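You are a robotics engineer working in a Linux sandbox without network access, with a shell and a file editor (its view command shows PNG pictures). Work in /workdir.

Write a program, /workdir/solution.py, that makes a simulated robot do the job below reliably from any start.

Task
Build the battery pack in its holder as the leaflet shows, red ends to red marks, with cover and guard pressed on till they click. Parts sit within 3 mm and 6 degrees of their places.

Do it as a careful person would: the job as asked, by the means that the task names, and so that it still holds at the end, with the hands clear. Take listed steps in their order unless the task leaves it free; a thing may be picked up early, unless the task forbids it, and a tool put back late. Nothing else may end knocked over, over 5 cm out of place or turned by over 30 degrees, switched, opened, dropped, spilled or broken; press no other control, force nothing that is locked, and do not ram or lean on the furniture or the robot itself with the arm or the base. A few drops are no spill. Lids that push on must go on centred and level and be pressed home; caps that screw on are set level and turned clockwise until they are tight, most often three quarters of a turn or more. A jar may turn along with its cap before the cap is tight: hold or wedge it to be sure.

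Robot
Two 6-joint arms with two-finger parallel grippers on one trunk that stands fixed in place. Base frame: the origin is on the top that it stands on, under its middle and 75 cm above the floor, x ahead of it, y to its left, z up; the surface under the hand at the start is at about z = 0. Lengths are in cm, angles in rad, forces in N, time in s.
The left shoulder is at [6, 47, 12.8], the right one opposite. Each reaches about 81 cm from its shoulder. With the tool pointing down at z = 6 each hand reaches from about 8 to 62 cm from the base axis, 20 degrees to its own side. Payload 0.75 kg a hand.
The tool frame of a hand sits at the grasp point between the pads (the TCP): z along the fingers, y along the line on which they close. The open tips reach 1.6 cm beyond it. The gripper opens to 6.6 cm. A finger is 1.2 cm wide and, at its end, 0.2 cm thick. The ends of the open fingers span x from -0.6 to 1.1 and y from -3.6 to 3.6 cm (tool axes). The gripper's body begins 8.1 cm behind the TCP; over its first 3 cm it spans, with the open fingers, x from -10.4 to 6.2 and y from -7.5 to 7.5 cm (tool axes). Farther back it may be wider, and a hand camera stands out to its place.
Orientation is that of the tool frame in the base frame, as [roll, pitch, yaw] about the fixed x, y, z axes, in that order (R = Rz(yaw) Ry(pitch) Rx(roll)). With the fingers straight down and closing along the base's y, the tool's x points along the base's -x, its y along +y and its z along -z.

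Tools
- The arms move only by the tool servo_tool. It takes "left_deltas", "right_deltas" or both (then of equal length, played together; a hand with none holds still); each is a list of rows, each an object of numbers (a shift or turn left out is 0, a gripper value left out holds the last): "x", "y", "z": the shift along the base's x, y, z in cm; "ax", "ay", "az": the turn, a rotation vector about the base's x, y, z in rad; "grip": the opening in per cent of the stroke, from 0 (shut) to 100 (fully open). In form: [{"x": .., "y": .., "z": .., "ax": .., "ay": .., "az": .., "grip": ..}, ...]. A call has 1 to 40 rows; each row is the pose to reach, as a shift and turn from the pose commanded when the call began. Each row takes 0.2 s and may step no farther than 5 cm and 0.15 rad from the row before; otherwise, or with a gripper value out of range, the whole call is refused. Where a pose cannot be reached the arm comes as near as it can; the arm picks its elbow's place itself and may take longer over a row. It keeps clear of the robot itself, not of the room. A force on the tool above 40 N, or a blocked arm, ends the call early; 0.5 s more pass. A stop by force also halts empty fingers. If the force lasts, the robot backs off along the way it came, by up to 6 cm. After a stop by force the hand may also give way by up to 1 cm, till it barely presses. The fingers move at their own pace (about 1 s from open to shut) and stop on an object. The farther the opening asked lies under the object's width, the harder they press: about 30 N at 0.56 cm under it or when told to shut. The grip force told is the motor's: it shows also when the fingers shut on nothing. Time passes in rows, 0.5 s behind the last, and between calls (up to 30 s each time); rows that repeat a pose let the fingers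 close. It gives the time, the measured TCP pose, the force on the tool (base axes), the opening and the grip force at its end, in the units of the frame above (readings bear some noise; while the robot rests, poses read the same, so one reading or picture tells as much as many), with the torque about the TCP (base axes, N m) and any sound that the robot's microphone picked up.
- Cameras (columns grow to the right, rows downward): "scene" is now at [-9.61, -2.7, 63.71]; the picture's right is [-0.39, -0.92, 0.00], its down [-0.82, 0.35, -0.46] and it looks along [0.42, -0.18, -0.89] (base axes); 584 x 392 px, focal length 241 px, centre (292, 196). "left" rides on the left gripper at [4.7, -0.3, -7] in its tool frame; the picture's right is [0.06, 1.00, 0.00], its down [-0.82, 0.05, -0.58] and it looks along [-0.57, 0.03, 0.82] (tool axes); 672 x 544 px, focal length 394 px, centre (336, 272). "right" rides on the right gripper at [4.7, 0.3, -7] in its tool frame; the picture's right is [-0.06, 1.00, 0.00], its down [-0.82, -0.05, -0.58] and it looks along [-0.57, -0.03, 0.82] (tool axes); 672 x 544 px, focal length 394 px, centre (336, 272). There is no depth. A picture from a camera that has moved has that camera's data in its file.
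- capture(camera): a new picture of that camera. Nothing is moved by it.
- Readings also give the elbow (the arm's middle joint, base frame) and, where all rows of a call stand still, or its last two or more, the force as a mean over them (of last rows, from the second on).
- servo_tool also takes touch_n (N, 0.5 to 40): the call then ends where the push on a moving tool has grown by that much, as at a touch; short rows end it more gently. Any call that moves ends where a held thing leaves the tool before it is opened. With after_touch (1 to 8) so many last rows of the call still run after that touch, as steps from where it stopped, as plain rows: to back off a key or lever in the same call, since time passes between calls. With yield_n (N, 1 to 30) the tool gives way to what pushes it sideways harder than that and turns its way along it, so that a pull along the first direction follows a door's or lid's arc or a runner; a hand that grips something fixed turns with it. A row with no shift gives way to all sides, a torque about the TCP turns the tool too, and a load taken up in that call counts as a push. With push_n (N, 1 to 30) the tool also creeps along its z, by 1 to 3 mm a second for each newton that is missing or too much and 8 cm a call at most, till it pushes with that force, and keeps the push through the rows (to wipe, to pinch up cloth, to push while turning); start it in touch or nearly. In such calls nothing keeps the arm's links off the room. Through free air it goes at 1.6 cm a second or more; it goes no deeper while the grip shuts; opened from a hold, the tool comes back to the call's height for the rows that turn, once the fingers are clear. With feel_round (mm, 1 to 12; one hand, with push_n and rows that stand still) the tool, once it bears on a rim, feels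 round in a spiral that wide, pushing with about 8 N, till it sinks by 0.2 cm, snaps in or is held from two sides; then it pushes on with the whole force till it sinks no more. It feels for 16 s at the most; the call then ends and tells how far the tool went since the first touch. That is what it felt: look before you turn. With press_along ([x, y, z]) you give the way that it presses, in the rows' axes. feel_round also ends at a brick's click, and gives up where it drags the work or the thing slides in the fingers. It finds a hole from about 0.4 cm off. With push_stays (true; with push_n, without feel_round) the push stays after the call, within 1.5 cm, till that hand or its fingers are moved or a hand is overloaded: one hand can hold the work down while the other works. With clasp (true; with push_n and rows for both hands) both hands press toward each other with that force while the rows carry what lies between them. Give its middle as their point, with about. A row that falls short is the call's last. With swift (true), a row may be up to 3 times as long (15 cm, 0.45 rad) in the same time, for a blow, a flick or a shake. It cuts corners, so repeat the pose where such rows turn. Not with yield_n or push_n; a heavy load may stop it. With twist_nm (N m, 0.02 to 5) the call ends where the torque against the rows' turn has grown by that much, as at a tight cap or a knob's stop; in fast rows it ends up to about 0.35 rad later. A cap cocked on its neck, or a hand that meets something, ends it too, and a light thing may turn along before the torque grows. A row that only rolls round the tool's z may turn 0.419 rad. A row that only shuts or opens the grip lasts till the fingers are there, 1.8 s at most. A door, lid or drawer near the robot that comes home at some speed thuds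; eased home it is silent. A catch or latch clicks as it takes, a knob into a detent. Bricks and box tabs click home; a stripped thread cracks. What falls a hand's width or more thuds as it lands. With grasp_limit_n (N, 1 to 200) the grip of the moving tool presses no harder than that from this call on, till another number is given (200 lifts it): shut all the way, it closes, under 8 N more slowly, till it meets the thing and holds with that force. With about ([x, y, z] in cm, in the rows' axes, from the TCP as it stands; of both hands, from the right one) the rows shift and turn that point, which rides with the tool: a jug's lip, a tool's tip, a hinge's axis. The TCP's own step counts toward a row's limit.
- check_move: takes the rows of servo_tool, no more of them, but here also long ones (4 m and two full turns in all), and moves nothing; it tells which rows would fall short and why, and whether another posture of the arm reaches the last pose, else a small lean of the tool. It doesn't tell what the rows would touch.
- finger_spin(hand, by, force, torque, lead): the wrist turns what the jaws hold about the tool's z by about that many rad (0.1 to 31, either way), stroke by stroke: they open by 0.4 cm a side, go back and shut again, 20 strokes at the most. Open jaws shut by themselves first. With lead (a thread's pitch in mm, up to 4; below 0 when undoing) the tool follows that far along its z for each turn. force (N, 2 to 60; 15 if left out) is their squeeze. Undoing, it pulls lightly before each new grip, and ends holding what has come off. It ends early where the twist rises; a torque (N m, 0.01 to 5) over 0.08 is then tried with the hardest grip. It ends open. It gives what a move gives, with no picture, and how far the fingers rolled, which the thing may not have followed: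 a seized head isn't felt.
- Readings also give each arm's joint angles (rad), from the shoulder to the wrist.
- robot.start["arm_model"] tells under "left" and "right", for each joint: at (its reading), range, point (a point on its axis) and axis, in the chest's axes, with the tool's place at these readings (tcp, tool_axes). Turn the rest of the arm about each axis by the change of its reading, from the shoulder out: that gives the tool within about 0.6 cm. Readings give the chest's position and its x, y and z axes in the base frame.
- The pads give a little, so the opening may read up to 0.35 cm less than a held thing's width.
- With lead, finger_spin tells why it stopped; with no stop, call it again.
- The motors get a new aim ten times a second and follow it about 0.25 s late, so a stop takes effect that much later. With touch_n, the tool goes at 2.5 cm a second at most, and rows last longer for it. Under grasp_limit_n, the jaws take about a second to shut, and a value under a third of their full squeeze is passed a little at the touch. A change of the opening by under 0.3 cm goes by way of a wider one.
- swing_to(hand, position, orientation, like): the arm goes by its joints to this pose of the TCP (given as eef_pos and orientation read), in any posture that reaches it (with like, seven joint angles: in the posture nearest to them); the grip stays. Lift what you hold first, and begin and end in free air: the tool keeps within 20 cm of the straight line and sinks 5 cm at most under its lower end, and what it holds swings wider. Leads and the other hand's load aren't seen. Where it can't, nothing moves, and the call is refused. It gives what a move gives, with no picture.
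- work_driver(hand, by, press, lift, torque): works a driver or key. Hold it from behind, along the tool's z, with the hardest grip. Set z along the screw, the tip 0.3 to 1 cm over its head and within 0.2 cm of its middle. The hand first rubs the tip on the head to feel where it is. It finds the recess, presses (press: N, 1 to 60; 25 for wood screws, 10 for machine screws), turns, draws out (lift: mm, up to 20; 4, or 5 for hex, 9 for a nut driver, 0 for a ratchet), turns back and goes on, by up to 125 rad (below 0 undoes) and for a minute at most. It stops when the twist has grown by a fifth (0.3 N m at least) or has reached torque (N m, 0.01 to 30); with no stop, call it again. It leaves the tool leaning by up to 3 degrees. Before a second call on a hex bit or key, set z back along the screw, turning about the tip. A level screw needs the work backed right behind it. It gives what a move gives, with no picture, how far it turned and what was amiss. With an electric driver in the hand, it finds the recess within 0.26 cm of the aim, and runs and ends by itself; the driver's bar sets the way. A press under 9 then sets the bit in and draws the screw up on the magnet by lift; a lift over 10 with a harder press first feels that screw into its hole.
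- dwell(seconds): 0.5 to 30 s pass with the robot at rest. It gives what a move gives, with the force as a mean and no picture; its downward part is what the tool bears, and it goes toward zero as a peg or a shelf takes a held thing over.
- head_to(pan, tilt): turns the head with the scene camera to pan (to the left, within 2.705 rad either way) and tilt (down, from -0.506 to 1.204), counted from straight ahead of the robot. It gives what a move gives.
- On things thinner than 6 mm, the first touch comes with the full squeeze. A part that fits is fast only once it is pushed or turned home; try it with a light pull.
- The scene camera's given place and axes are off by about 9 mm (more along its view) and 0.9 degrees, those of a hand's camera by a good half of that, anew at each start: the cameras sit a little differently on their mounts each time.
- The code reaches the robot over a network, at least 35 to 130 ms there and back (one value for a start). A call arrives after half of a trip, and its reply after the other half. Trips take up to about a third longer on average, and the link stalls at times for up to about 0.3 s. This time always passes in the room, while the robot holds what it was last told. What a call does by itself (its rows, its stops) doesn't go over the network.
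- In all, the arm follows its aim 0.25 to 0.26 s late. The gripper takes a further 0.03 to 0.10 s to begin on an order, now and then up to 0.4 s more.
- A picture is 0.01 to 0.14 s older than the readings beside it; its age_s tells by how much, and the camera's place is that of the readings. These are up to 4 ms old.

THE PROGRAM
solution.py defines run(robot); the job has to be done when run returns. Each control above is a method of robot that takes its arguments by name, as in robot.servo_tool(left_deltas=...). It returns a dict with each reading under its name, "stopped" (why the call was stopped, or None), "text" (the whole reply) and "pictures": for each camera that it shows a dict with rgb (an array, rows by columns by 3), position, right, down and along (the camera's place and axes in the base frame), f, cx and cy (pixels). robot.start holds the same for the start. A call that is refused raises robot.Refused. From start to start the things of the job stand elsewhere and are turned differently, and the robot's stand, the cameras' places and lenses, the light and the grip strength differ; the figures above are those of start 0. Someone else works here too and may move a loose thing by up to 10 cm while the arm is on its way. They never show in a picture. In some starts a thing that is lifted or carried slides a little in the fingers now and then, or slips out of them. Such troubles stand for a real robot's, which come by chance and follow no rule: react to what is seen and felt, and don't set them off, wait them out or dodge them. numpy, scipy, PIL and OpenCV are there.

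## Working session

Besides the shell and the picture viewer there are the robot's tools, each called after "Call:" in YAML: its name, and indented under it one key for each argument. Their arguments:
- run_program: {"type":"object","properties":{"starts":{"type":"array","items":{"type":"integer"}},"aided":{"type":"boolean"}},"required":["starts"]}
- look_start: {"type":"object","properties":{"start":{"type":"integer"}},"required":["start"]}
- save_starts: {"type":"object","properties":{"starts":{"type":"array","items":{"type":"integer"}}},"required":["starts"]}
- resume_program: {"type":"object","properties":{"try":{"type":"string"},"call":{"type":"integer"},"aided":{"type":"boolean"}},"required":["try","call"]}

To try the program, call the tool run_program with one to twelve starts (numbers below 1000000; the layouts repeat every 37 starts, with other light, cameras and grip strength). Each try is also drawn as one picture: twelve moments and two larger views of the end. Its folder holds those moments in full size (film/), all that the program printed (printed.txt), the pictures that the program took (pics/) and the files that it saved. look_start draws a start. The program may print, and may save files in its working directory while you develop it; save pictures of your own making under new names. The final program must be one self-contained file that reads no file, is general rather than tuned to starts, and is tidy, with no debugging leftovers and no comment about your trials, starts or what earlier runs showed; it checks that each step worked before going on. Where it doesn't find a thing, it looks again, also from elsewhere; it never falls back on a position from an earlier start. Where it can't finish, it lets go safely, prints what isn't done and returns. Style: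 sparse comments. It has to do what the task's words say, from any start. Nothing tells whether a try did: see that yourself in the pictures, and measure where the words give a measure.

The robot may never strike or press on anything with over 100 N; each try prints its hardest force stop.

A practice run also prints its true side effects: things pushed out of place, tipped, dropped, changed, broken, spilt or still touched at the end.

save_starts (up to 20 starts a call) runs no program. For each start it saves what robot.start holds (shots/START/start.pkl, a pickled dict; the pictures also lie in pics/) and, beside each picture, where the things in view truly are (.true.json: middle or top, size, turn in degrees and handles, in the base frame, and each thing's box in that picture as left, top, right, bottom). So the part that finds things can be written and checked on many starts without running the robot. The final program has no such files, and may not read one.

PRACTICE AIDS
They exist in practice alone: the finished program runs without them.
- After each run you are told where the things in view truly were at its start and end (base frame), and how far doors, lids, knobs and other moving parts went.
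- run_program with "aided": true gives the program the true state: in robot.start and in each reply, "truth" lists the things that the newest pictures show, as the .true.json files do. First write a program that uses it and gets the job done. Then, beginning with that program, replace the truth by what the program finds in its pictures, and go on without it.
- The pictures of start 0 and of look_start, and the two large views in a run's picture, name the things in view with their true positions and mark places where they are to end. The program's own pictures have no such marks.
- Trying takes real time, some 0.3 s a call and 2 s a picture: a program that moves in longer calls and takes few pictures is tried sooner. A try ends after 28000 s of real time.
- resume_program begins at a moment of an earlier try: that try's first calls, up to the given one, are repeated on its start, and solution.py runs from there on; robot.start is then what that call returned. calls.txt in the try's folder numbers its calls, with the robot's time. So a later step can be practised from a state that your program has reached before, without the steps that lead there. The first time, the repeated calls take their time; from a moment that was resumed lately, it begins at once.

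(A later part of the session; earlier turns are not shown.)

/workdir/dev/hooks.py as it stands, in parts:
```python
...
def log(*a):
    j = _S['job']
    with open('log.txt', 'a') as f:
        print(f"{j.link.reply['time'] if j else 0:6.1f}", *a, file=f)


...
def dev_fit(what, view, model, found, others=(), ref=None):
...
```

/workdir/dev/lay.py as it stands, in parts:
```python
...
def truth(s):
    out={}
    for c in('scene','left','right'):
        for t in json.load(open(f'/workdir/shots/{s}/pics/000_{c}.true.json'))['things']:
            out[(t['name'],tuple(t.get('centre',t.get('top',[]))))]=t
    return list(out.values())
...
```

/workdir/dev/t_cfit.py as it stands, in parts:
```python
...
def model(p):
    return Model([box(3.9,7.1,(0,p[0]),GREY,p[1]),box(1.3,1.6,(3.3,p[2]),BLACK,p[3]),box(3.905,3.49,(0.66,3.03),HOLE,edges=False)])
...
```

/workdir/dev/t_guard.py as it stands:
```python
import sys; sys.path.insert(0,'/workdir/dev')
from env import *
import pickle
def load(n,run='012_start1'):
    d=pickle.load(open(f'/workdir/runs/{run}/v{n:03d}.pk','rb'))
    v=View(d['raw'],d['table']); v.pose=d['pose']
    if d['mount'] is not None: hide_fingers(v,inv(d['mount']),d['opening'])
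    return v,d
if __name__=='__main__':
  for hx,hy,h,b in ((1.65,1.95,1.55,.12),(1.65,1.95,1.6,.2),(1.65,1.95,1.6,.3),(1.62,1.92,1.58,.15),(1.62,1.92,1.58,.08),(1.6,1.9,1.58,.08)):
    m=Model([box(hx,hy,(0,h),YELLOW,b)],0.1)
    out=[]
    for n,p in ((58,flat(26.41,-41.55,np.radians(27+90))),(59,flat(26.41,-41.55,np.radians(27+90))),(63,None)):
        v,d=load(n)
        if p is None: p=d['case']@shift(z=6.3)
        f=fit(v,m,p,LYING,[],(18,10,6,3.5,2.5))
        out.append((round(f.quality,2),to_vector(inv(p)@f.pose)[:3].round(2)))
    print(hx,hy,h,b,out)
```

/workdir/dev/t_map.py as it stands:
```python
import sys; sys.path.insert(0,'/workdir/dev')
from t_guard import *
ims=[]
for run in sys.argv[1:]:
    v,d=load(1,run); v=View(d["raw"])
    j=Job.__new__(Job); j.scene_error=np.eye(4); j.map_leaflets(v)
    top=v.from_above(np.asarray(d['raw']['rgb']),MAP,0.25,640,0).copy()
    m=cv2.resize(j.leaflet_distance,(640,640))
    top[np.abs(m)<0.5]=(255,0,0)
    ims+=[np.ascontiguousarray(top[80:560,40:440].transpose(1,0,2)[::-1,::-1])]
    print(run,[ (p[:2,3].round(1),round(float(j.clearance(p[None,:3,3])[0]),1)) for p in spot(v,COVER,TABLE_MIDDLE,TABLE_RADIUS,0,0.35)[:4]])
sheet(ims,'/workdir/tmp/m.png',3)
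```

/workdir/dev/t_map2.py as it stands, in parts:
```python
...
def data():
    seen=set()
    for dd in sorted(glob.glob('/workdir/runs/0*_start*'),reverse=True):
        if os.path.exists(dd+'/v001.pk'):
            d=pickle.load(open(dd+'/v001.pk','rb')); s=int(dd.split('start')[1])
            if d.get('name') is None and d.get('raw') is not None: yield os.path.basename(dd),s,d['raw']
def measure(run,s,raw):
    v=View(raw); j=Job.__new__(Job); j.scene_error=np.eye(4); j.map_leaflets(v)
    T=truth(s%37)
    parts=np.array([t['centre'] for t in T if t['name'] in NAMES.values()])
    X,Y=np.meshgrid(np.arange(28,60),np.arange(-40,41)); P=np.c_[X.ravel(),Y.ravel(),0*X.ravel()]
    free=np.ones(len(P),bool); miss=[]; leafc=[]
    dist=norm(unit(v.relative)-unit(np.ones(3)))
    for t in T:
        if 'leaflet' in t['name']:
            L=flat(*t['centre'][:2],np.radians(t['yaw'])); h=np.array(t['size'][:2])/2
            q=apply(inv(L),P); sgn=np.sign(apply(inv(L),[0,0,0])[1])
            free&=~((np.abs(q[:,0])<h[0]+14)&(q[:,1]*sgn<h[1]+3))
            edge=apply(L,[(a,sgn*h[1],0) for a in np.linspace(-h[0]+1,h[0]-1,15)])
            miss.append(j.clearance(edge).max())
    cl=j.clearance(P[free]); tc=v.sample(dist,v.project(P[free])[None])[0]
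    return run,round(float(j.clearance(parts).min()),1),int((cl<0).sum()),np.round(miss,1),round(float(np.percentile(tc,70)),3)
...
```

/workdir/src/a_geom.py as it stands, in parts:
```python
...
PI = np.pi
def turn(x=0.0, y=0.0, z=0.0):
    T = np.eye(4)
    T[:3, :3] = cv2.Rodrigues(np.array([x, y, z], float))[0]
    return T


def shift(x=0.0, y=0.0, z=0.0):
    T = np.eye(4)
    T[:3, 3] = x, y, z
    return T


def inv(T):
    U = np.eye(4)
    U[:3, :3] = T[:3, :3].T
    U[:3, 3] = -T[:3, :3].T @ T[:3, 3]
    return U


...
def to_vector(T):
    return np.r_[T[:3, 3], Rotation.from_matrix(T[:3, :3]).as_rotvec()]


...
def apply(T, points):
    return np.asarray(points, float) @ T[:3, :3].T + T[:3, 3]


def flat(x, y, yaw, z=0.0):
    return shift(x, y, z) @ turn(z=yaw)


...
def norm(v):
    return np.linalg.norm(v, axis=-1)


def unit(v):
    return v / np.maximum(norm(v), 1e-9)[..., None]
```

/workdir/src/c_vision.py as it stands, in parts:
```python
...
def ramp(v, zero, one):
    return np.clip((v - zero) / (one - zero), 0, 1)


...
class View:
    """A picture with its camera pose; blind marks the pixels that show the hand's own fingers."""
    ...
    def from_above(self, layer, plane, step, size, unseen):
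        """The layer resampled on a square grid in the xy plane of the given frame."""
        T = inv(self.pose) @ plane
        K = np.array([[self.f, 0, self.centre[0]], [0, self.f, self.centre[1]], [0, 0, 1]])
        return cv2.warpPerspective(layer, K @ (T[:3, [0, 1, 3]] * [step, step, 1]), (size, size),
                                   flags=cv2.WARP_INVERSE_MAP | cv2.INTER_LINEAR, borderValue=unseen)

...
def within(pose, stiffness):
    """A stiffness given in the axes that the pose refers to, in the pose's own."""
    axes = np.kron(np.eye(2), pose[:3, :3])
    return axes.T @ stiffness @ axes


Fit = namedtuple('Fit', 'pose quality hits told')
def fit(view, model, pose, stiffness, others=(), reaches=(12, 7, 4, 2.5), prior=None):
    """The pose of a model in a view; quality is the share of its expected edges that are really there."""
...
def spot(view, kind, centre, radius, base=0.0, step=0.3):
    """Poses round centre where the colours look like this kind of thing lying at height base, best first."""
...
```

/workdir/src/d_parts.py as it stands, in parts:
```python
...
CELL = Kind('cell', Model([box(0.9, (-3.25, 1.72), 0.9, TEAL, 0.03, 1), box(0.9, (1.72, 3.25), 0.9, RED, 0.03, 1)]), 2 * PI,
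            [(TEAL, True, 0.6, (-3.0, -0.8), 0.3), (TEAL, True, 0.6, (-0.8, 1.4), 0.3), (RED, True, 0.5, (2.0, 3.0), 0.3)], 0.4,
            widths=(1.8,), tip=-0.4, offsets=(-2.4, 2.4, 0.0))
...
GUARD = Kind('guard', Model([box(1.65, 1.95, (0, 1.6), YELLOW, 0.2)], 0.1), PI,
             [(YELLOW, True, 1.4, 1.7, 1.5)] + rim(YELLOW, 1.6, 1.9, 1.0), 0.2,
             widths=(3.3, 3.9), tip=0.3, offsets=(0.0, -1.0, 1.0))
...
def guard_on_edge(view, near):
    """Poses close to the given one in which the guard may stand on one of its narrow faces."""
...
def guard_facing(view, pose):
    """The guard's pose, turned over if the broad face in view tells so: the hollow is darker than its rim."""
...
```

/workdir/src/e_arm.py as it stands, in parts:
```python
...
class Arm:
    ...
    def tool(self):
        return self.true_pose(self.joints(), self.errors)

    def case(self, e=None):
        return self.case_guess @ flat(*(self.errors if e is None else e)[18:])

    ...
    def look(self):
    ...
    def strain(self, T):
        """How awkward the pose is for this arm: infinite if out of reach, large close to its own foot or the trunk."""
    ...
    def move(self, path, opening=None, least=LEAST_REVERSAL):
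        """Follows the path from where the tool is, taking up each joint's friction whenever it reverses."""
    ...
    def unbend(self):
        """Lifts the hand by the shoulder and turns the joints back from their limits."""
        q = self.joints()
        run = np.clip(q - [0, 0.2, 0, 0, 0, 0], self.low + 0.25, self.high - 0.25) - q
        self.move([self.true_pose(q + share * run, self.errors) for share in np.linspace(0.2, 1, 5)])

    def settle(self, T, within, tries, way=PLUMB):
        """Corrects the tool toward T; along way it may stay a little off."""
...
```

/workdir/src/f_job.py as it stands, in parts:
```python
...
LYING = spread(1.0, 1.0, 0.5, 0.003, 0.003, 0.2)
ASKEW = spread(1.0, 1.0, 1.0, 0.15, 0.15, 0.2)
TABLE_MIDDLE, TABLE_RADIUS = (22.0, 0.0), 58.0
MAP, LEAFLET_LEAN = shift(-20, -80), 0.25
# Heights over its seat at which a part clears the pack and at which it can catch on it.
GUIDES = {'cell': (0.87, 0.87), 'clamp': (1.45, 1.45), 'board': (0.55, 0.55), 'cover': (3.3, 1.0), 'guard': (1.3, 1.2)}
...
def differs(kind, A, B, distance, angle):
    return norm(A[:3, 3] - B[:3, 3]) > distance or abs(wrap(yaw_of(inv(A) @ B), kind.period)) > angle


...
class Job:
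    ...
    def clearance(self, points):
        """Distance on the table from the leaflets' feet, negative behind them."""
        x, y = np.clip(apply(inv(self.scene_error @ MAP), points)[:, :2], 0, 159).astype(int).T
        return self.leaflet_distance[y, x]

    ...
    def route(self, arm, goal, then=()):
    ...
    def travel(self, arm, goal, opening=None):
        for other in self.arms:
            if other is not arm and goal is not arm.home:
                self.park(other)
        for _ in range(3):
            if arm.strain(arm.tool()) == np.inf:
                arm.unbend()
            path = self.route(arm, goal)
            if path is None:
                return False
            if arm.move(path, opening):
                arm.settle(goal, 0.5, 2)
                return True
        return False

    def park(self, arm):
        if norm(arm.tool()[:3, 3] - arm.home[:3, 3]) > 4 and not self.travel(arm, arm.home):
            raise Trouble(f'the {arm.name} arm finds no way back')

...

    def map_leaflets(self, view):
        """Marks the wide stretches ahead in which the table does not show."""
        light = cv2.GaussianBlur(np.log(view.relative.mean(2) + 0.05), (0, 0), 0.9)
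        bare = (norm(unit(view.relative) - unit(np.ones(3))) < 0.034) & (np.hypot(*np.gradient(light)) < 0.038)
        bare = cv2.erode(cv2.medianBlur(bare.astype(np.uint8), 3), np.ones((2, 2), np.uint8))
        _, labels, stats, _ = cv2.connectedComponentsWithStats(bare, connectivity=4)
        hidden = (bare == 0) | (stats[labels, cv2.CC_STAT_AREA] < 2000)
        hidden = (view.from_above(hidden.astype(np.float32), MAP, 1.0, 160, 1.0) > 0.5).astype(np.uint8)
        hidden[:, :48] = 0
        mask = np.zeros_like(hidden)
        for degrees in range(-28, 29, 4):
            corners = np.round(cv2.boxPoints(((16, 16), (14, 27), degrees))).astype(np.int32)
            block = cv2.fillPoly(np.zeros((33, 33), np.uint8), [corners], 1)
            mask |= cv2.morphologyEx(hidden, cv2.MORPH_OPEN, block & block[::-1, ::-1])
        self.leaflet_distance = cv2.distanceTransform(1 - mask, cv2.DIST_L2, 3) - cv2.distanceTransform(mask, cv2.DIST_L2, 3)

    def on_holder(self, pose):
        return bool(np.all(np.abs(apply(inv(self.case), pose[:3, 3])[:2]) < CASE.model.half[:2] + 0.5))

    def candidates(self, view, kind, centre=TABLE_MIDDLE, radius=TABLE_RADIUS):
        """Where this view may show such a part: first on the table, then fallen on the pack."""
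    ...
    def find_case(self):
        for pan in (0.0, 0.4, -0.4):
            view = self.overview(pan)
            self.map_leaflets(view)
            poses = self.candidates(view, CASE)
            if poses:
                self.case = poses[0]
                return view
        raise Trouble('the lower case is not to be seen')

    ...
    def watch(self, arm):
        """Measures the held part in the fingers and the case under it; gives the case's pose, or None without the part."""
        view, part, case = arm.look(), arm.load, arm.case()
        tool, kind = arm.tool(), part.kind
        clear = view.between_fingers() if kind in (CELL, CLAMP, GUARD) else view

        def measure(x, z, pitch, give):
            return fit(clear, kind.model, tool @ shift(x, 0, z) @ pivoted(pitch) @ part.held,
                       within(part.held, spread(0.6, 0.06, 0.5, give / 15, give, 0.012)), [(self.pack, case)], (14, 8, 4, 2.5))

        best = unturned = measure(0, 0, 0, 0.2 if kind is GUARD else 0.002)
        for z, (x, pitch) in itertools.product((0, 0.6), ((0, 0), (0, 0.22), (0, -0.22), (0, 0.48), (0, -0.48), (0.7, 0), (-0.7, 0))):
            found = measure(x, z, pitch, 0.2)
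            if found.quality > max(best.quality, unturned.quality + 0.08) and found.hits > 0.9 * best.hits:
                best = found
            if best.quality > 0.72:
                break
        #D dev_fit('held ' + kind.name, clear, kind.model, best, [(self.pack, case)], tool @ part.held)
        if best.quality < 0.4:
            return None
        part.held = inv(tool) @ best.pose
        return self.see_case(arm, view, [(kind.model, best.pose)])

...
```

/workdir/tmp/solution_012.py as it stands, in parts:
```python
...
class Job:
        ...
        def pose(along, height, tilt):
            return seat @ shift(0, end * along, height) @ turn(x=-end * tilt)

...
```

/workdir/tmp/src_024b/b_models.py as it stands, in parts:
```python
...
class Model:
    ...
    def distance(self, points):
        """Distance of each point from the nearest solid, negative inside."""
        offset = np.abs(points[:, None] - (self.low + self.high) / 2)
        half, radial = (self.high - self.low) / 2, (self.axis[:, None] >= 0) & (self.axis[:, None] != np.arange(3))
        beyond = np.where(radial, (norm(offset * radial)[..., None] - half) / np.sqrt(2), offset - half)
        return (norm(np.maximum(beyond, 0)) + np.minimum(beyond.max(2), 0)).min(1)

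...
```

```bash
cd /workdir; cat > dev/t_map5.py <<'E'
import sys; sys.argv=sys.argv[:1]; sys.path.insert(0,'/workdir/dev')
from t_map2 import *
from multiprocessing import Pool
D=list(data())
def lines(view,c,k):
    blue=np.log((view.relative[...,2]+0.05)/(view.relative[...,0]+0.05)); found=[]
    for yaw in np.radians(np.arange(-30,31,1.5)):
        plane=flat(45,0,yaw)@shift(-70,-70)
        top=cv2.blur(view.from_above(blue,plane,0.5,280,np.nan).astype('f4'),(1,1))
        top=np.nan_to_num(top,nan=9)
        front=np.roll(top,k,1); step=np.clip((np.roll(top,-k,1)-front)/c,-0.5,1)*(np.abs(front)<0.12)
        score=cv2.blur(cv2.blur(step.astype('f4'),(3,1)),(1,81))
        peaks=(score>0.3)&(score==cv2.dilate(score,np.ones((21,7),'u1')))
        found+=[(score[j,i],plane@shift(i*0.5,j*0.5)) for j,i in zip(*np.nonzero(peaks))]
    return sorted(found,key=lambda f:-f[0])
def one(a):
    (run,s,raw),c,k=a
    F=lines(View(raw),c,k); T=[t for t in truth(s%37) if 'leaflet' in t['name']]; true=[]; feet=[]
    for t in T:
        L=flat(*t['centre'][:2],np.radians(t['yaw'])); h=np.array(t['size'][:2])/2; sgn=np.sign(apply(inv(L),[0,0,0])[1])
        P=L@shift(0,sgn*h[1])@turn(z=-sgn*PI/2); feet.append(P)
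        near=[(f[0],*to_vector(inv(P)@f[1])[[0,1,5]]) for f in F if abs(apply(inv(P),f[1][:3,3])[0])<3.5 and abs(apply(inv(P),f[1][:3,3])[1])<15]
        true.append(near[0] if near else (0,0,0,0))
    false=[f[0] for f in F if 25<f[1][0,3] and abs(f[1][1,3])<50 and all(apply(inv(P),f[1][:3,3])[0]<-3.5 for P in feet if abs(apply(inv(P),f[1][:3,3])[1])<30)and f[1][0,3]<55]
    return run,np.array(true),max(false,default=0)
if __name__=='__main__':
  with Pool(2) as p:
    for c,k in ((0.05,3),(0.08,3)):
        R=p.map(one,[(d,c,k) for d in D]); A=np.vstack([r[1] for r in R])
        print(c,k,'true',np.sort(A[:,0])[:6].round(2),'false',np.sort([r[2] for r in R])[::-1][:6].round(2),'err',np.percentile(A[:,1:],[0,5,95,100],axis=0).T.round(2).tolist())
        print([r[0] for r in sorted(R,key=lambda r:r[1][:,0].min())[:5]],[r[0] for r in sorted(R,key=lambda r:-r[2])[:4]])
E
time python3 dev/t_map5.py
```

```text
0.05 3 true [0. 0. 0. 0. 0. 0.] false [0.68 0.68 0.62 0.6  0.58 0.58] err [[-3.49, -2.95, 2.35, 3.48], [-14.98, -14.74, 6.12, 14.82], [-0.65, -0.37, 0.28, 0.52]]
['027_start96', '026_start99', '026_start96', '025_start99', '025_start96'] ['022_start67', '021_start46', '024_start83', '026_start94']
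0.08 3 true [0. 0. 0. 0. 0. 0.] false [0.64 0.62 0.59 0.57 0.56 0.55] err [[-3.49, -2.95, 2.07, 3.38], [-14.98, -14.89, 6.09, 14.82], [-0.65, -0.33, 0.26, 0.52]]
['027_start96', '027_start100', '026_start99', '026_start98', '026_start96'] ['021_start46', '022_start67', '024_start83', '026_start94']
real	0m19.007s
user	0m35.551s
sys	0m0.479s
```

```bash
cd /workdir; cat > dev/t_map6.py <<'E'
import sys; sys.argv=sys.argv[:1]; sys.path.insert(0,'/workdir/dev')
from t_map2 import *
D=list(data()); out=[]; ims=[]
for run,s,raw in D:
    v=View(raw); blue=np.log((v.relative[...,2]+0.05)/(v.relative[...,0]+0.05)); row=[]
    for t in sorted([t for t in truth(s%37) if 'leaflet' in t['name']],key=lambda t:t['name']):
        L=flat(*t['centre'][:2],np.radians(t['yaw'])); h=np.array(t['size'][:2])/2; sgn=np.sign(apply(inv(L),[0,0,0])[1])
        P=L@shift(0,sgn*h[1])@turn(z=-sgn*PI/2); best=(-1,)
        for yaw in np.radians(np.arange(-4,4.1,1)):
            top=v.from_above(blue,P@turn(z=yaw)@shift(-25,-25),0.5,100,0)
            step=np.clip((np.roll(top,-3,1)-np.roll(top,3,1))/0.05,-0.5,1)[11:90,42:59].mean(0)
            best=max(best,(step.max(),step.argmax()*0.5-4,yaw))
        row.append(best)
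    out.append((run,np.array(row)))
for k in range(2):
    S=sorted([o for o in out if len(o[1])>k],key=lambda o:o[1][k,0]); print([(o[0],o[1][k].round(2).tolist()) for o in S[:6]], np.percentile([o[1][k,1] for o in S],[0,50,100]))
E
python3 dev/t_map6.py;  python3 dev/t_map.py 025_start94 025_start97 022_start67 021_start46 024_start83 025_start96 >/dev/null
```

```text
[('025_start92', [0.98, -2.0, -0.03]), ('026_start92', [0.99, -2.0, -0.03]), ('024_start87', [0.99, -1.0, 0.02]), ('027_start97', [1.0, -2.5, 0.0]), ('027_start96', [1.0, 0.5, 0.05]), ('027_start95', [1.0, 0.0, 0.07])] [-2.5  0.   4. ]
[('024_start77', [0.98, -2.0, -0.03]), ('021_start39', [0.99, -1.0, -0.02]), ('027_start97', [1.0, -2.0, 0.07]), ('027_start96', [1.0, -0.5, 0.07]), ('027_start95', [1.0, 1.0, -0.07]), ('027_start93', [1.0, -1.0, 0.07])] [-4.  -0.5  3.5]
```

View /workdir/tmp/m.png

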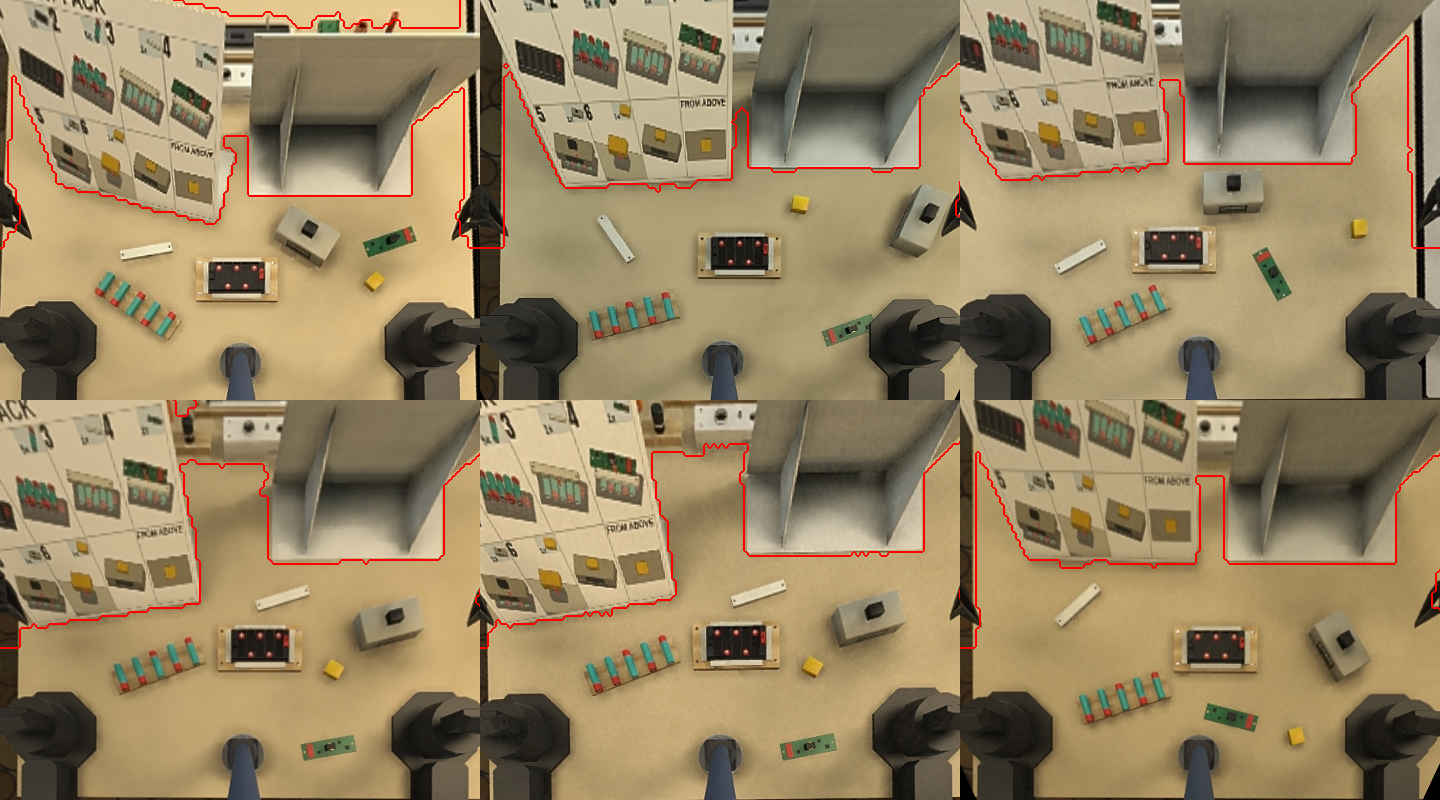

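```bash
cd /workdir; python3 - <<'E'
s=open('src/f_job.py').read()
a=s.index('    def map_leaflets'); b=s.index('    def on_holder')
s=s[:a]+s[b:]
s=s.replace('self.map_leaflets(view)','self.leaflet_distance = leaflet_map(view)').replace('MAP, LEAFLET_LEAN = shift(-20, -80), 0.25\n','')
open('src/f_job.py','w').write(s)
s=open('src/d_parts.py').read()
s+='''

# ---------------------------------------------------------------- the leaflets
# They stand ahead, about across x; the map has a cell for each square cm of the table.

MAP, MAP_SIZE, AHEAD, LEAFLET_LEAN = shift(-20, -80), 160, 48, 0.25


def bar(depth, width, degrees):
    corners = np.round(cv2.boxPoints(((20, 20), (depth, width), degrees))).astype(np.int32)
    shape = cv2.fillPoly(np.zeros((41, 41), np.uint8), [corners], 1)
    return shape & shape[::-1, ::-1]


def leaflet_map(view):
    """Signed distance from wide stretches that hide the table and from all behind a long straight edge of paper."""
    light = cv2.GaussianBlur(np.log(view.relative.mean(2) + 0.05), (0, 0), 0.9)
    bare = (norm(unit(view.relative) - unit(np.ones(3))) < TOL) & (np.hypot(*np.gradient(light)) < GL)
    bare = cv2.erode(cv2.medianBlur(bare.astype(np.uint8), 3), np.ones((2, 2), np.uint8))
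    _, labels, stats, _ = cv2.connectedComponentsWithStats(bare, connectivity=4)
    hidden = (bare == 0) | (stats[labels, cv2.CC_STAT_AREA] < 2000)
    hidden = (view.from_above(hidden.astype(np.float32), MAP, 1.0, MAP_SIZE, 1.0) > 0.5).astype(np.uint8)
    blue = view.from_above(np.log(view.relative + 0.05) @ np.float32([-1, 0, 1]), MAP, 1.0, MAP_SIZE, 0.0)
    paper = ramp(blue - np.roll(blue, 4, axis=1), 0, 0.05)
    hidden[:, :AHEAD] = paper[:, :AHEAD] = 0
    mask = np.zeros_like(hidden)
    for degrees in range(-28, 29, 4):
        foot = bar(1, 34, degrees)
        feet = cv2.dilate((cv2.filter2D(paper, -1, foot / foot.sum()) > TH).astype(np.uint8), foot)
        mask |= cv2.morphologyEx(hidden, cv2.MORPH_OPEN, bar(14, 27, degrees)) | np.maximum.accumulate(feet, axis=1)
    return cv2.distanceTransform(1 - mask, cv2.DIST_L2, 3) - cv2.distanceTransform(mask, cv2.DIST_L2, 3)
'''
open('src/d_parts.py','w').write(s)
E
sed -i 's/j.map_leaflets(v)/j.leaflet_distance=leaflet_map(v)/' dev/t_map.py dev/t_map2.py
cat > dev/t_map7.py <<'E'
import sys; sys.argv=sys.argv[:1]; sys.path.insert(0,'/workdir/dev')
import env
from t_map2 import *
from multiprocessing import Pool
D=list(data())
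def trial(p):
    env.TOL,env.GL,env.TH=p; R=[measure(*a) for a in D]
    return p,np.sort([r[1] for r in R])[:4],np.sort([r[2] for r in R])[::-1][:4],np.sort([r[3].max() for r in R])[::-1][[0,1,2,3,10,46]].round(1)
if __name__=='__main__':
    with Pool(2) as p:
        for r in p.imap(trial,[(t,g,h) for t,g in((0.034,0.038),(0.05,0.05)) for h in(0.85,0.92,0.96)]+[(0,0,0),(9,9,0.92)][1:]): print(*r)
E
time python3 dev/t_map7.py
```

```text
(0.034, 0.038, 0.85) [-2.7 -2.7 -2.7 -2.7] [143  92  89  87] [11.5  3.8  3.8  3.8  1.9  1. ]
(0.034, 0.038, 0.92) [3.8 3.8 4.8 5.7] [63 60 37 28] [18.1  4.8  3.8  3.8  2.3  1. ]
(0.034, 0.038, 0.96) [3.8 3.8 4.8 5.7] [47 45 32 22] [19.3  4.8  3.8  3.8  2.9  1. ]
(0.05, 0.05, 0.85) [-2.7 -2.7 -2.7 -2.7] [143  90  88  80] [11.5  7.4  7.4  7.4  2.9  1. ]
(0.05, 0.05, 0.92) [4.2 4.2 5.7 5.7] [55 55 11 10] [18.1  7.4  7.4  7.4  3.8  1. ]
(0.05, 0.05, 0.96) [4.2 4.2 5.7 5.7] [36 36  6  4] [27.7  8.8  7.4  7.4  3.8  1.4]
(9, 9, 0.92) [5.7 6.7 6.7 6.7] [51 51 10  6] [38.  38.  38.  18.1  3.8  1.9]
real	0m36.301s
user	0m57.975s
sys	0m4.749s
```

```bash
cd /workdir; python3 - <<'E'
s=open('src/d_parts.py').read()
a=s.index('def bar(depth')
s=s[:a]+'''def hiding_table(view):
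    """Map of the wide stretches in which the table does not show."""
    light = cv2.GaussianBlur(np.log(view.relative.mean(2) + 0.05), (0, 0), 0.9)
    bare = (norm(unit(view.relative) - unit(np.ones(3))) < TOL) & (np.hypot(*np.gradient(light)) < GL)
    bare = cv2.erode(cv2.medianBlur(bare.astype(np.uint8), 3), np.ones((2, 2), np.uint8))
    _, labels, stats, _ = cv2.connectedComponentsWithStats(bare, connectivity=4)
    hidden = (bare == 0) | (stats[labels, cv2.CC_STAT_AREA] < 2000)
    hidden = (view.from_above(hidden.astype(np.float32), MAP, 1.0, MAP_SIZE, 1.0) > 0.5).astype(np.uint8)
    hidden[:, :AHEAD] = 0
    mask = np.zeros_like(hidden)
    for degrees in range(-28, 29, 4):
        corners = np.round(cv2.boxPoints(((16, 16), (14, 27), degrees))).astype(np.int32)
        block = cv2.fillPoly(np.zeros((33, 33), np.uint8), [corners], 1)
        mask |= cv2.morphologyEx(hidden, cv2.MORPH_OPEN, block & block[::-1, ::-1])
    return mask


def behind_paper(view):
    """Map of all that lies behind a long straight edge at which the table gives way to bluer paper."""
    blue, mask = np.log(view.relative + 0.05) @ np.float32([-1, 0, 1]), np.zeros((MAP_SIZE, MAP_SIZE), np.uint8)
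    for degrees in range(-30, 31, 2):
        plane = flat(50, 0, np.radians(degrees)) @ shift(-75, -75)
        top = view.from_above(blue, plane, 0.5, 300, 0.0)
        edges = cv2.blur(ramp(top - np.roll(top, 6, axis=1), 0, 0.05), (1, 71)) > TH
        j, i = np.nonzero(cv2.dilate(edges.astype(np.uint8), np.ones((63, 1), np.uint8)))
        x, y = map_cells(apply(plane, 0.5 * np.column_stack([i, j, 0 * i])))
        mask[y, x] = x >= AHEAD
    return np.maximum.accumulate(mask, axis=1)


def leaflet_map(view):
    """Distance from the leaflets' feet, negative behind them."""
    mask = hiding_table(view) | behind_paper(view)
    return cv2.distanceTransform(1 - mask, cv2.DIST_L2, 3) - cv2.distanceTransform(mask, cv2.DIST_L2, 3)
'''
s=s.replace('def hiding_table','''def map_cells(points):
    return np.clip(np.round(apply(inv(MAP), points)[:, :2]), 0, MAP_SIZE - 1).astype(int).T


def hiding_table''')
open('src/d_parts.py','w').write(s)
s=open('src/f_job.py').read()
a='''        """Distance on the table from the leaflets' feet, negative behind them."""
        x, y = np.clip(apply(inv(self.scene_error @ MAP), points)[:, :2], 0, 159).astype(int).T
'''
assert a in s
s=s.replace(a,'''        x, y = map_cells(apply(inv(self.scene_error), points))
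''')
open('src/f_job.py','w').write(s)
E
sed -i 's/for h in(0.85,0.92,0.96)/for h in(0.85,0.9,0.95)/; s/(9,9,0.92)/(9,9,0.9)/' dev/t_map7.py; time python3 dev/t_map7.py
```

```text
(0.034, 0.038, 0.85) [-2.9 -2.7 -1.9 -1.9] [541 385  88  73] [3.8 2.9 2.9 2.9 1.9 1. ]
(0.034, 0.038, 0.9) [3.8 3.8 3.8 3.8] [63 62 36 32] [3.8 3.3 2.9 2.9 1.9 1. ]
(0.034, 0.038, 0.95) [3.8 3.8 3.8 5.7] [56 53 32 22] [3.8 3.7 3.7 3.3 1.9 1. ]
(0.05, 0.05, 0.85) [-2.9 -2.7 -1.9 -1.9] [541 385  86  71] [3.8 2.9 2.9 2.9 1.9 1. ]
(0.05, 0.05, 0.9) [3.8 4.2 4.2 4.8] [56 54 28 11] [3.8 3.3 2.9 2.9 1.9 1. ]
(0.05, 0.05, 0.95) [4.2 4.2 4.8 5.7] [47 47  8  6] [4.2 3.8 3.7 3.7 1.9 1. ]
(9, 9, 0.9) [3.8 5.7 5.7 5.7] [56 54 28 11] [4.8 3.8 3.8 3.7 1.9 1. ]
real	0m55.836s
user	1m31.969s
sys	0m5.273s
```

```bash
cd /workdir; python3 - <<'E'
s=open('src/d_parts.py').read()
a=s.index('def hiding_table')
s=s[:a]+'''def leaflet_map(view):
    """Distance from the leaflets, negative behind their feet: long straight edges where the table gives way to paper."""
    blue, mask = np.log(view.relative + 0.05) @ np.float32([-1, 0, 1]), np.zeros((MAP_SIZE, MAP_SIZE), np.uint8)
    for degrees in range(-30, 31, 2):
        plane = flat(50, 0, np.radians(degrees)) @ shift(-75, -75)
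        behind = view.from_above(blue, plane, 0.5, 300, 1.0)
        before = np.roll(behind, 6, axis=1)
        edges = cv2.blur(ramp(behind - before, 0, 0.05) * (np.abs(before) < TOL), (1, GL)) > TH
        j, i = np.nonzero(cv2.dilate(edges.astype(np.uint8), np.ones((GL - 8, 1), np.uint8)))
        x, y = map_cells(apply(plane, 0.5 * np.column_stack([i, j, 0 * i])))
        mask[y, x] = x >= AHEAD
    mask = np.maximum.accumulate(mask, axis=1)
    return cv2.distanceTransform(1 - mask, cv2.DIST_L2, 3) - cv2.distanceTransform(mask, cv2.DIST_L2, 3)
'''
open('src/d_parts.py','w').write(s)
s=open('dev/t_map7.py').read()
a=s.index('[(t,g,h) for'); b=s.index('): print')
open('dev/t_map7.py','w').write(s[:a]+'[(0.13,g,h) for g in(55,71) for h in(0.75,0.8,0.85,0.9,0.95)]'+s[b:])
E
time python3 dev/t_map7.py
```

```text
(0.13, 55, 0.75) [-5.5 -5.2 -4.8 -4.8] [420 412 411 408] [ 3.8  2.9  2.9  2.7  1.4 -1. ]
(0.13, 55, 0.8) [-2.9 -2.9 -2.9 -2.7] [261 105 104  61] [ 3.8  2.9  2.9  2.9  1.9 -1. ]
(0.13, 55, 0.85) [-2.9 -1.  -1.   5.2] [86 86 35 24] [3.8 3.3 2.9 2.9 1.9 1. ]
(0.13, 55, 0.9) [5.7 5.7 5.7 5.7] [75 74 12  0] [3.8 3.7 3.3 3.3 1.9 1. ]
(0.13, 55, 0.95) [5.7 5.7 5.7 5.7] [67 66  5  0] [4.1 3.8 3.8 3.7 2.9 1. ]
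(0.13, 71, 0.75) [-4.6 -3.3 -2.9 -2.9] [115 115 101  99] [ 3.8  2.9  2.9  2.9  1.9 -1. ]
(0.13, 71, 0.8) [-2.9 -2.7 -2.7 -2.7] [101  99  79  65] [3.8 2.9 2.9 2.9 1.9 1. ]
(0.13, 71, 0.85) [-2.3 -1.9 -1.9 -1.4] [86 70 42 28] [3.8 3.8 2.9 2.9 1.9 1. ]
(0.13, 71, 0.9) [5.7 5.7 5.7 5.7] [56 54 10  1] [4.8 3.8 3.8 3.7 1.9 1. ]
(0.13, 71, 0.95) [5.7 5.7 5.7 5.7] [47 47  5  0] [4.8 3.8 3.8 3.7 2.9 1. ]
real	0m52.497s
user	1m34.761s
sys	0m6.205s
```

```bash
cd /workdir; cat > dev/t_map8.py <<'E'
import sys; sys.argv=sys.argv[:1]; sys.path.insert(0,'/workdir/dev')
from t_map2 import *
from multiprocessing import Pool
D=list(data())
def variants(behind):
    before=np.roll(behind,6,1); d=behind-before; tab=np.abs(before)<0.13
    deep=ramp(np.abs(np.roll(behind,-20,1)-before),0.01,0.04)
    yield 'plain',ramp(d,0,0.05)*tab
    yield 'penal',np.where(tab,np.clip(d/0.05,-0.5,1),-0.5)
    yield 'steep',ramp(d,0.02,0.05)*tab
    yield 'both',np.minimum(ramp(d,0.02,0.05),ramp(np.roll(behind,-1,1)-np.roll(behind,8,1),0.02,0.05))*tab
    yield 'deep',ramp(d,0.02,0.05)*tab*(0.3+0.7*deep)
def one(a):
    run,s,raw=a; view=View(raw); blue=np.log(view.relative+0.05)@np.float32([-1,0,1]); feet=[]
    for t in truth(s%37):
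        if 'leaflet' in t['name']:
            L=flat(*t['centre'][:2],np.radians(t['yaw'])); h=np.array(t['size'][:2])/2; sgn=np.sign(apply(inv(L),[0,0,0])[1])
            feet.append(L@shift(0,sgn*h[1])@turn(z=-sgn*PI/2))
    res={}
    for degrees in range(-30,31,2):
        plane=flat(50,0,np.radians(degrees))@shift(-75,-75); top=view.from_above(blue,plane,0.5,300,1.0)
        J,I=np.mgrid[:300,:300]; P=apply(plane,0.5*np.c_[I.ravel(),J.ravel(),0*I.ravel()])
        Q=[apply(inv(F),P).reshape(300,300,3) for F in feet]; P=P.reshape(300,300,3)
        free=(P[...,0]>28)&(P[...,0]<55)&(np.abs(P[...,1])<45)
        for q in Q: free&=~((q[...,0]>-4)&(np.abs(q[...,1])<30))
        free=cv2.dilate(free.astype('u1'),np.ones((55,1),'u1'))>0
        for name,m in variants(top):
            for n in (61,75):
                sc=cv2.blur(m.astype('f4'),(1,n))
                r=np.array([sc[free].max()]+[sc[(np.abs(q[...,0]-1)<4)&(np.abs(q[...,1])<6)].max() for q in Q]+[1]*(2-len(Q)))
                res[name,n]=np.maximum(res.get((name,n),0),r)
    return res
if __name__=='__main__':
    with Pool(2) as p: R=p.map(one,D)
    for k in R[0]:
        A=np.array([r[k] for r in R]); print(k,'false',np.sort(A[:,0])[::-1][[0,2,5,10]].round(2),'true',np.sort(A[:,1:].min(1))[:5].round(2),D[A[:,0].argmax()][0],D[A[:,1:].min(1).argmin()][0])
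E
time python3 dev/t_map8.py
```

```text
('plain', 61) false [1.   0.88 0.83 0.82] true [1. 1. 1. 1. 1.] 025_start94 027_start97
('plain', 75) false [0.97 0.9  0.86 0.85] true [0.98 1.   1.   1.   1.  ] 025_start94 024_start87
('penal', 61) false [1.   0.88 0.83 0.81] true [1. 1. 1. 1. 1.] 025_start94 027_start97
('penal', 75) false [0.97 0.9  0.86 0.84] true [0.98 1.   1.   1.   1.  ] 025_start94 024_start87
('steep', 61) false [1.   0.85 0.82 0.81] true [1. 1. 1. 1. 1.] 025_start94 027_start97
('steep', 75) false [0.95 0.87 0.85 0.84] true [0.97 1.   1.   1.   1.  ] 025_start94 024_start87
('both', 61) false [1.   0.8  0.78 0.76] true [0.83 0.9  0.92 0.92 0.96] 025_start94 024_start87
('both', 75) false [0.95 0.82 0.81 0.8 ] true [0.72 0.83 0.84 0.85 0.9 ] 025_start94 024_start87
('deep', 61) false [1.   0.79 0.77 0.72] true [0.86 0.91 0.91 0.91 0.92] 025_start94 021_start45
('deep', 75) false [0.95 0.76 0.72 0.68] true [0.86 0.87 0.87 0.88 0.89] 025_start94 021_start37
real	1m57.537s
user	3m51.260s
sys	0m0.945s
```

```bash
cd /workdir; python3 - <<'E'
def sub(f,a,b):
    s=open(f).read(); assert s.count(a)==1,(f,a,s.count(a)); open(f,'w').write(s.replace(a,b))
D,F='src/d_parts.py','src/f_job.py'
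sub(D,"ramp(behind - before, 0, 0.05) * (np.abs(before) < TOL), (1, GL)) > TH","ramp(behind - before, 0.02, 0.05) * (np.abs(before) < 0.13), (1, 75)) > 0.92")
sub(D,"np.ones((GL - 8, 1), np.uint8)","np.ones((69, 1), np.uint8)")
sub(F,'''        for _ in range(3):
            if arm.strain(arm.tool()) == np.inf:
                arm.unbend()
            path = self.route(arm, goal)
            if path is None:
                return False
            if arm.move(path, opening):
                arm.settle(goal, 0.5, 2)
                return True
        return False

    def park(self, arm):
        if norm(arm.tool()[:3, 3] - arm.home[:3, 3]) > 4 and not self.travel(arm, arm.home):
''','''        if arm.strain(arm.tool()) == np.inf:
            arm.unbend()
        path = self.route(arm, goal)
        if path is None or not arm.move(path, opening):
            return False
        arm.settle(goal, 0.5, 2)
        return True

    def park(self, arm):
        if norm(arm.tool()[:3, 3] - arm.home[:3, 3]) > 4 and not any(self.travel(arm, arm.home) for _ in range(3)):
''')
E
python3 dev/t_map2.py; sed -n '/def locate/,/def nearest_arm/p' src/f_job.py; for r in 021 022 024 025; do grep -h " plan " runs/${r}_*/log.txt; done | awk '{print $5}' | sort -n | tail -8 | tr '\n' ' '
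```

```text
93
part clearance median 10.5 [('026_98', 5.7), ('025_98', 5.7), ('024_88', 5.7), ('024_77', 5.7), ('021_51', 5.7), ('027_97', 6.7), ('026_97', 6.7)]
false area median 0 [('026_94', 45.0), ('025_94', 45.0), ('021_49', 7.0), ('027_97', 0.0), ('027_96', 0.0), ('027_95', 0.0), ('027_93', 0.0)]
missed median 1.0 [('024_90', 4.800000190734863), ('021_45', 3.799999952316284), ('021_40', 3.799999952316284), ('023_65', 3.700000047683716), ('022_65', 3.700000047683716), ('027_100', 2.9000000953674316), ('025_100', 2.9000000953674316)]
table chroma median 0.013 [('018_32', 0.057), ('021_50', 0.049), ('020_69', 0.049), ('021_40', 0.047), ('022_68', 0.045), ('021_48', 0.039), ('024_85', 0.038)]
    def locate(self, arm, part, radius):
        """Measures a loose part with the hand's camera; with a radius it is sought that far round."""
        view, kind, others = arm.look(), part.kind, [(self.pack, arm.case())]
        starts, reaches = [part.pose], (10, 6, 3.5, 2.5)
        if radius:
            poses = self.candidates(view, kind, part.pose[:2, 3], radius)
            starts, reaches = sorted(poses, key=lambda p: norm(p[:3, 3] - part.pose[:3, 3]))[:4] + starts, (18, *reaches)
        for start in starts:
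            poses = [start] + ([start @ turn(z=PI / 2), *guard_on_edge(view, start)] if kind is GUARD and radius else [])
            best = max((fit(view, kind.model, p, within(p, LYING), others, reaches) for p in poses), key=lambda f: f.quality)
            if best.quality < 0.62 or self.on_holder(best.pose):
                fits = [fit(view, kind.model, start @ turn(x=tilt), ASKEW, others, reaches) for tilt in (0, 0.2, -0.2)]
                best = max([best] + [f for f in fits if f.quality > best.quality + 0.12], key=lambda f: f.quality)
            #D dev_fit('locate ' + kind.name, view, kind.model, best, others, part.pose)
            if best.quality > 0.55 and all(differs(kind, best.pose, arm.case() @ seat, 0.9, 0.3) for k, seat in self.seated if k is kind):
                if kind is CELL and radius:
                    step = shift(*(best.pose[:3, 3] - part.pose[:3, 3]))
                    for other in self.loose:
                        if other.kind is CELL and other is not part and norm(step[:3, 3]) < 2:
                            other.pose = step @ other.pose
                part.pose = guard_facing(view, best.pose) if kind is GUARD else best.pose
                #D if kind is GUARD and part.pose[2, 2] < 0.9: log('TOPPLED', part.pose[:3, 2], part.pose[:3, 3])
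                return True
        return False

    def nearest_arm(self, pose):
2.5 2.52 2.57 2.66 2.67 3.69 3.88 4.29 
```

```bash
cd /workdir; python3 - <<'E'
def sub(f,a,b):
    s=open(f).read(); assert s.count(a)==1,(f,a,s.count(a)); open(f,'w').write(s.replace(a,b))
F='src/f_job.py'
s=open(F).read()
a=s.index('    def locate(self'); b=s.index('    def nearest_arm')
s=s[:a]+'''    def measure(self, view, case, kind, start, rough):
        """Fits a loose part from a guess at its pose, which may be rough: lying on a face or, on the pack, askew."""
        def best_of(poses, stiffness):
            fits = [fit(view, kind.model, p, within(p, stiffness), [(self.pack, case)], (18, 10, 6, 3.5, 2.5)[not rough:]) for p in poses]
            fits = [f for f in fits if self.pack.distance(apply(inv(case) @ f.pose, kind.model.corners)).min() > -0.6]
            return max(fits, key=lambda f: f.quality * f.hits, default=Fit(start, 0, 0, None))

        poses, on_edge, tilts = [start], [], [(0, 0), (0.2, 0), (-0.2, 0)]
        if kind is GUARD and rough:
            poses, on_edge = [start, start @ turn(z=PI / 2)], list(guard_on_edge(view, start))
            tilts = [(0, 0), (0.5, 0), (-0.5, 0), (0, 0.5), (0, -0.5)]
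        best = best_of(poses + on_edge, LYING)
        if best.quality < 0.62 or self.on_holder(best.pose):
            askew = best_of([tilted(kind, p, tilt) for p in poses for tilt in tilts], ASKEW)
            if askew.quality > best.quality + 0.12 or askew.quality * askew.hits > 1.5 * best.quality * best.hits:
                return askew
        return best

    def locate(self, arm, part, radius):
        """Measures a loose part with the hand's camera; with a radius it is sought that far round."""
        view, kind = arm.look(), part.kind
        poses = self.candidates(view, kind, part.pose[:2, 3], radius) if radius else []
        for start in sorted(poses, key=lambda p: norm(p[:3, 3] - part.pose[:3, 3]))[:4] + [part.pose]:
            best = self.measure(view, arm.case(), kind, start, radius > 0)
            #D dev_fit('locate ' + kind.name, view, kind.model, best, [(self.pack, arm.case())], part.pose)
            if best.quality > 0.55 and all(differs(kind, best.pose, arm.case() @ seat, 0.9, 0.3) for k, seat in self.seated if k is kind):
                if kind is CELL and radius:
                    step = shift(*(best.pose[:3, 3] - part.pose[:3, 3]))
                    for other in self.loose:
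                        if other.kind is CELL and other is not part and norm(step[:3, 3]) < 2:
                            other.pose = step @ other.pose
                part.pose = guard_facing(view, best.pose) if kind is GUARD else best.pose
                #D if kind is GUARD and part.pose[2, 2] < 0.9: log('TOPPLED', part.pose[:3, 2], part.pose[:3, 3])
                return True
        return False

'''+s[b:]
s=s.replace('tilted(kind, p, tilt)','p @ turn(*tilt)')
s=s.replace('''        def measure(x, z, pitch, give):''','''        def slipped(x, z, pitch, give):''').replace('unturned = measure(0, 0, 0,','unturned = slipped(0, 0, 0,').replace('found = measure(x, z, pitch, 0.2)','found = slipped(x, z, pitch, 0.2)')
open(F,'w').write(s)
E
cat > dev/t_loc.py <<'E'
import sys; sys.path.insert(0,'/workdir/dev')
from t_guard import *
def one(run,n,kind=GUARD):
    v,d=load(n,run)
    if not d['name']: return
    j=Job.__new__(Job); j.pack=Model(d['solids']); j.case=d['case']
    t=time.time()
    ps=[p for p in spot(v,kind,j.case[:2,3],11,5.6,0.2) if j.on_holder(p)][:1]
    for s in ps:
        b=j.measure(v,j.case,kind,s,True); P=guard_facing(v,b.pose)
        print(run[-3:],n,round(b.quality,2),b.hits,P[:3,2].round(2),apply(P,kind.model.middle).round(2),round(time.time()-t,1))
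for n in (17,18,19,20,21,22,23,24,25,26,27,28,29,30): one('027_start101',n)
E
python3 dev/t_loc.py
```

```text
101 17 0.96 88 [ 0.56 -0.25  0.79] [28.99  0.4   7.23] 1.4
101 18 0.98 171 [ 0.55 -0.25  0.8 ] [28.61  0.09  7.32] 1.4
101 19 0.45 53 [-0. -0.  1.] [25.06  9.26  6.57] 0.8
101 20 0.96 92 [ 0.55 -0.26  0.79] [28.55  0.11  7.39] 1.2
101 21 0.98 171 [ 0.57 -0.25  0.78] [28.99  0.44  7.23] 1.4
101 22 0.96 101 [ 0.56 -0.25  0.79] [29.    0.34  7.08] 1.2
101 23 0.94 137 [ 0.56 -0.24  0.79] [28.99  0.58  7.2 ] 1.2
101 24 0.97 126 [ 0.57 -0.26  0.78] [28.69  0.02  7.16] 1.1
101 25 0.54 75 [ 0.91 -0.4  -0.  ] [28.12  0.32  7.21] 1.2
101 26 0.47 80 [0. 0. 1.] [27.9   0.31  7.32] 1.1
101 27 0.98 169 [ 0.56 -0.25  0.79] [28.97  0.54  7.23] 1.2
```

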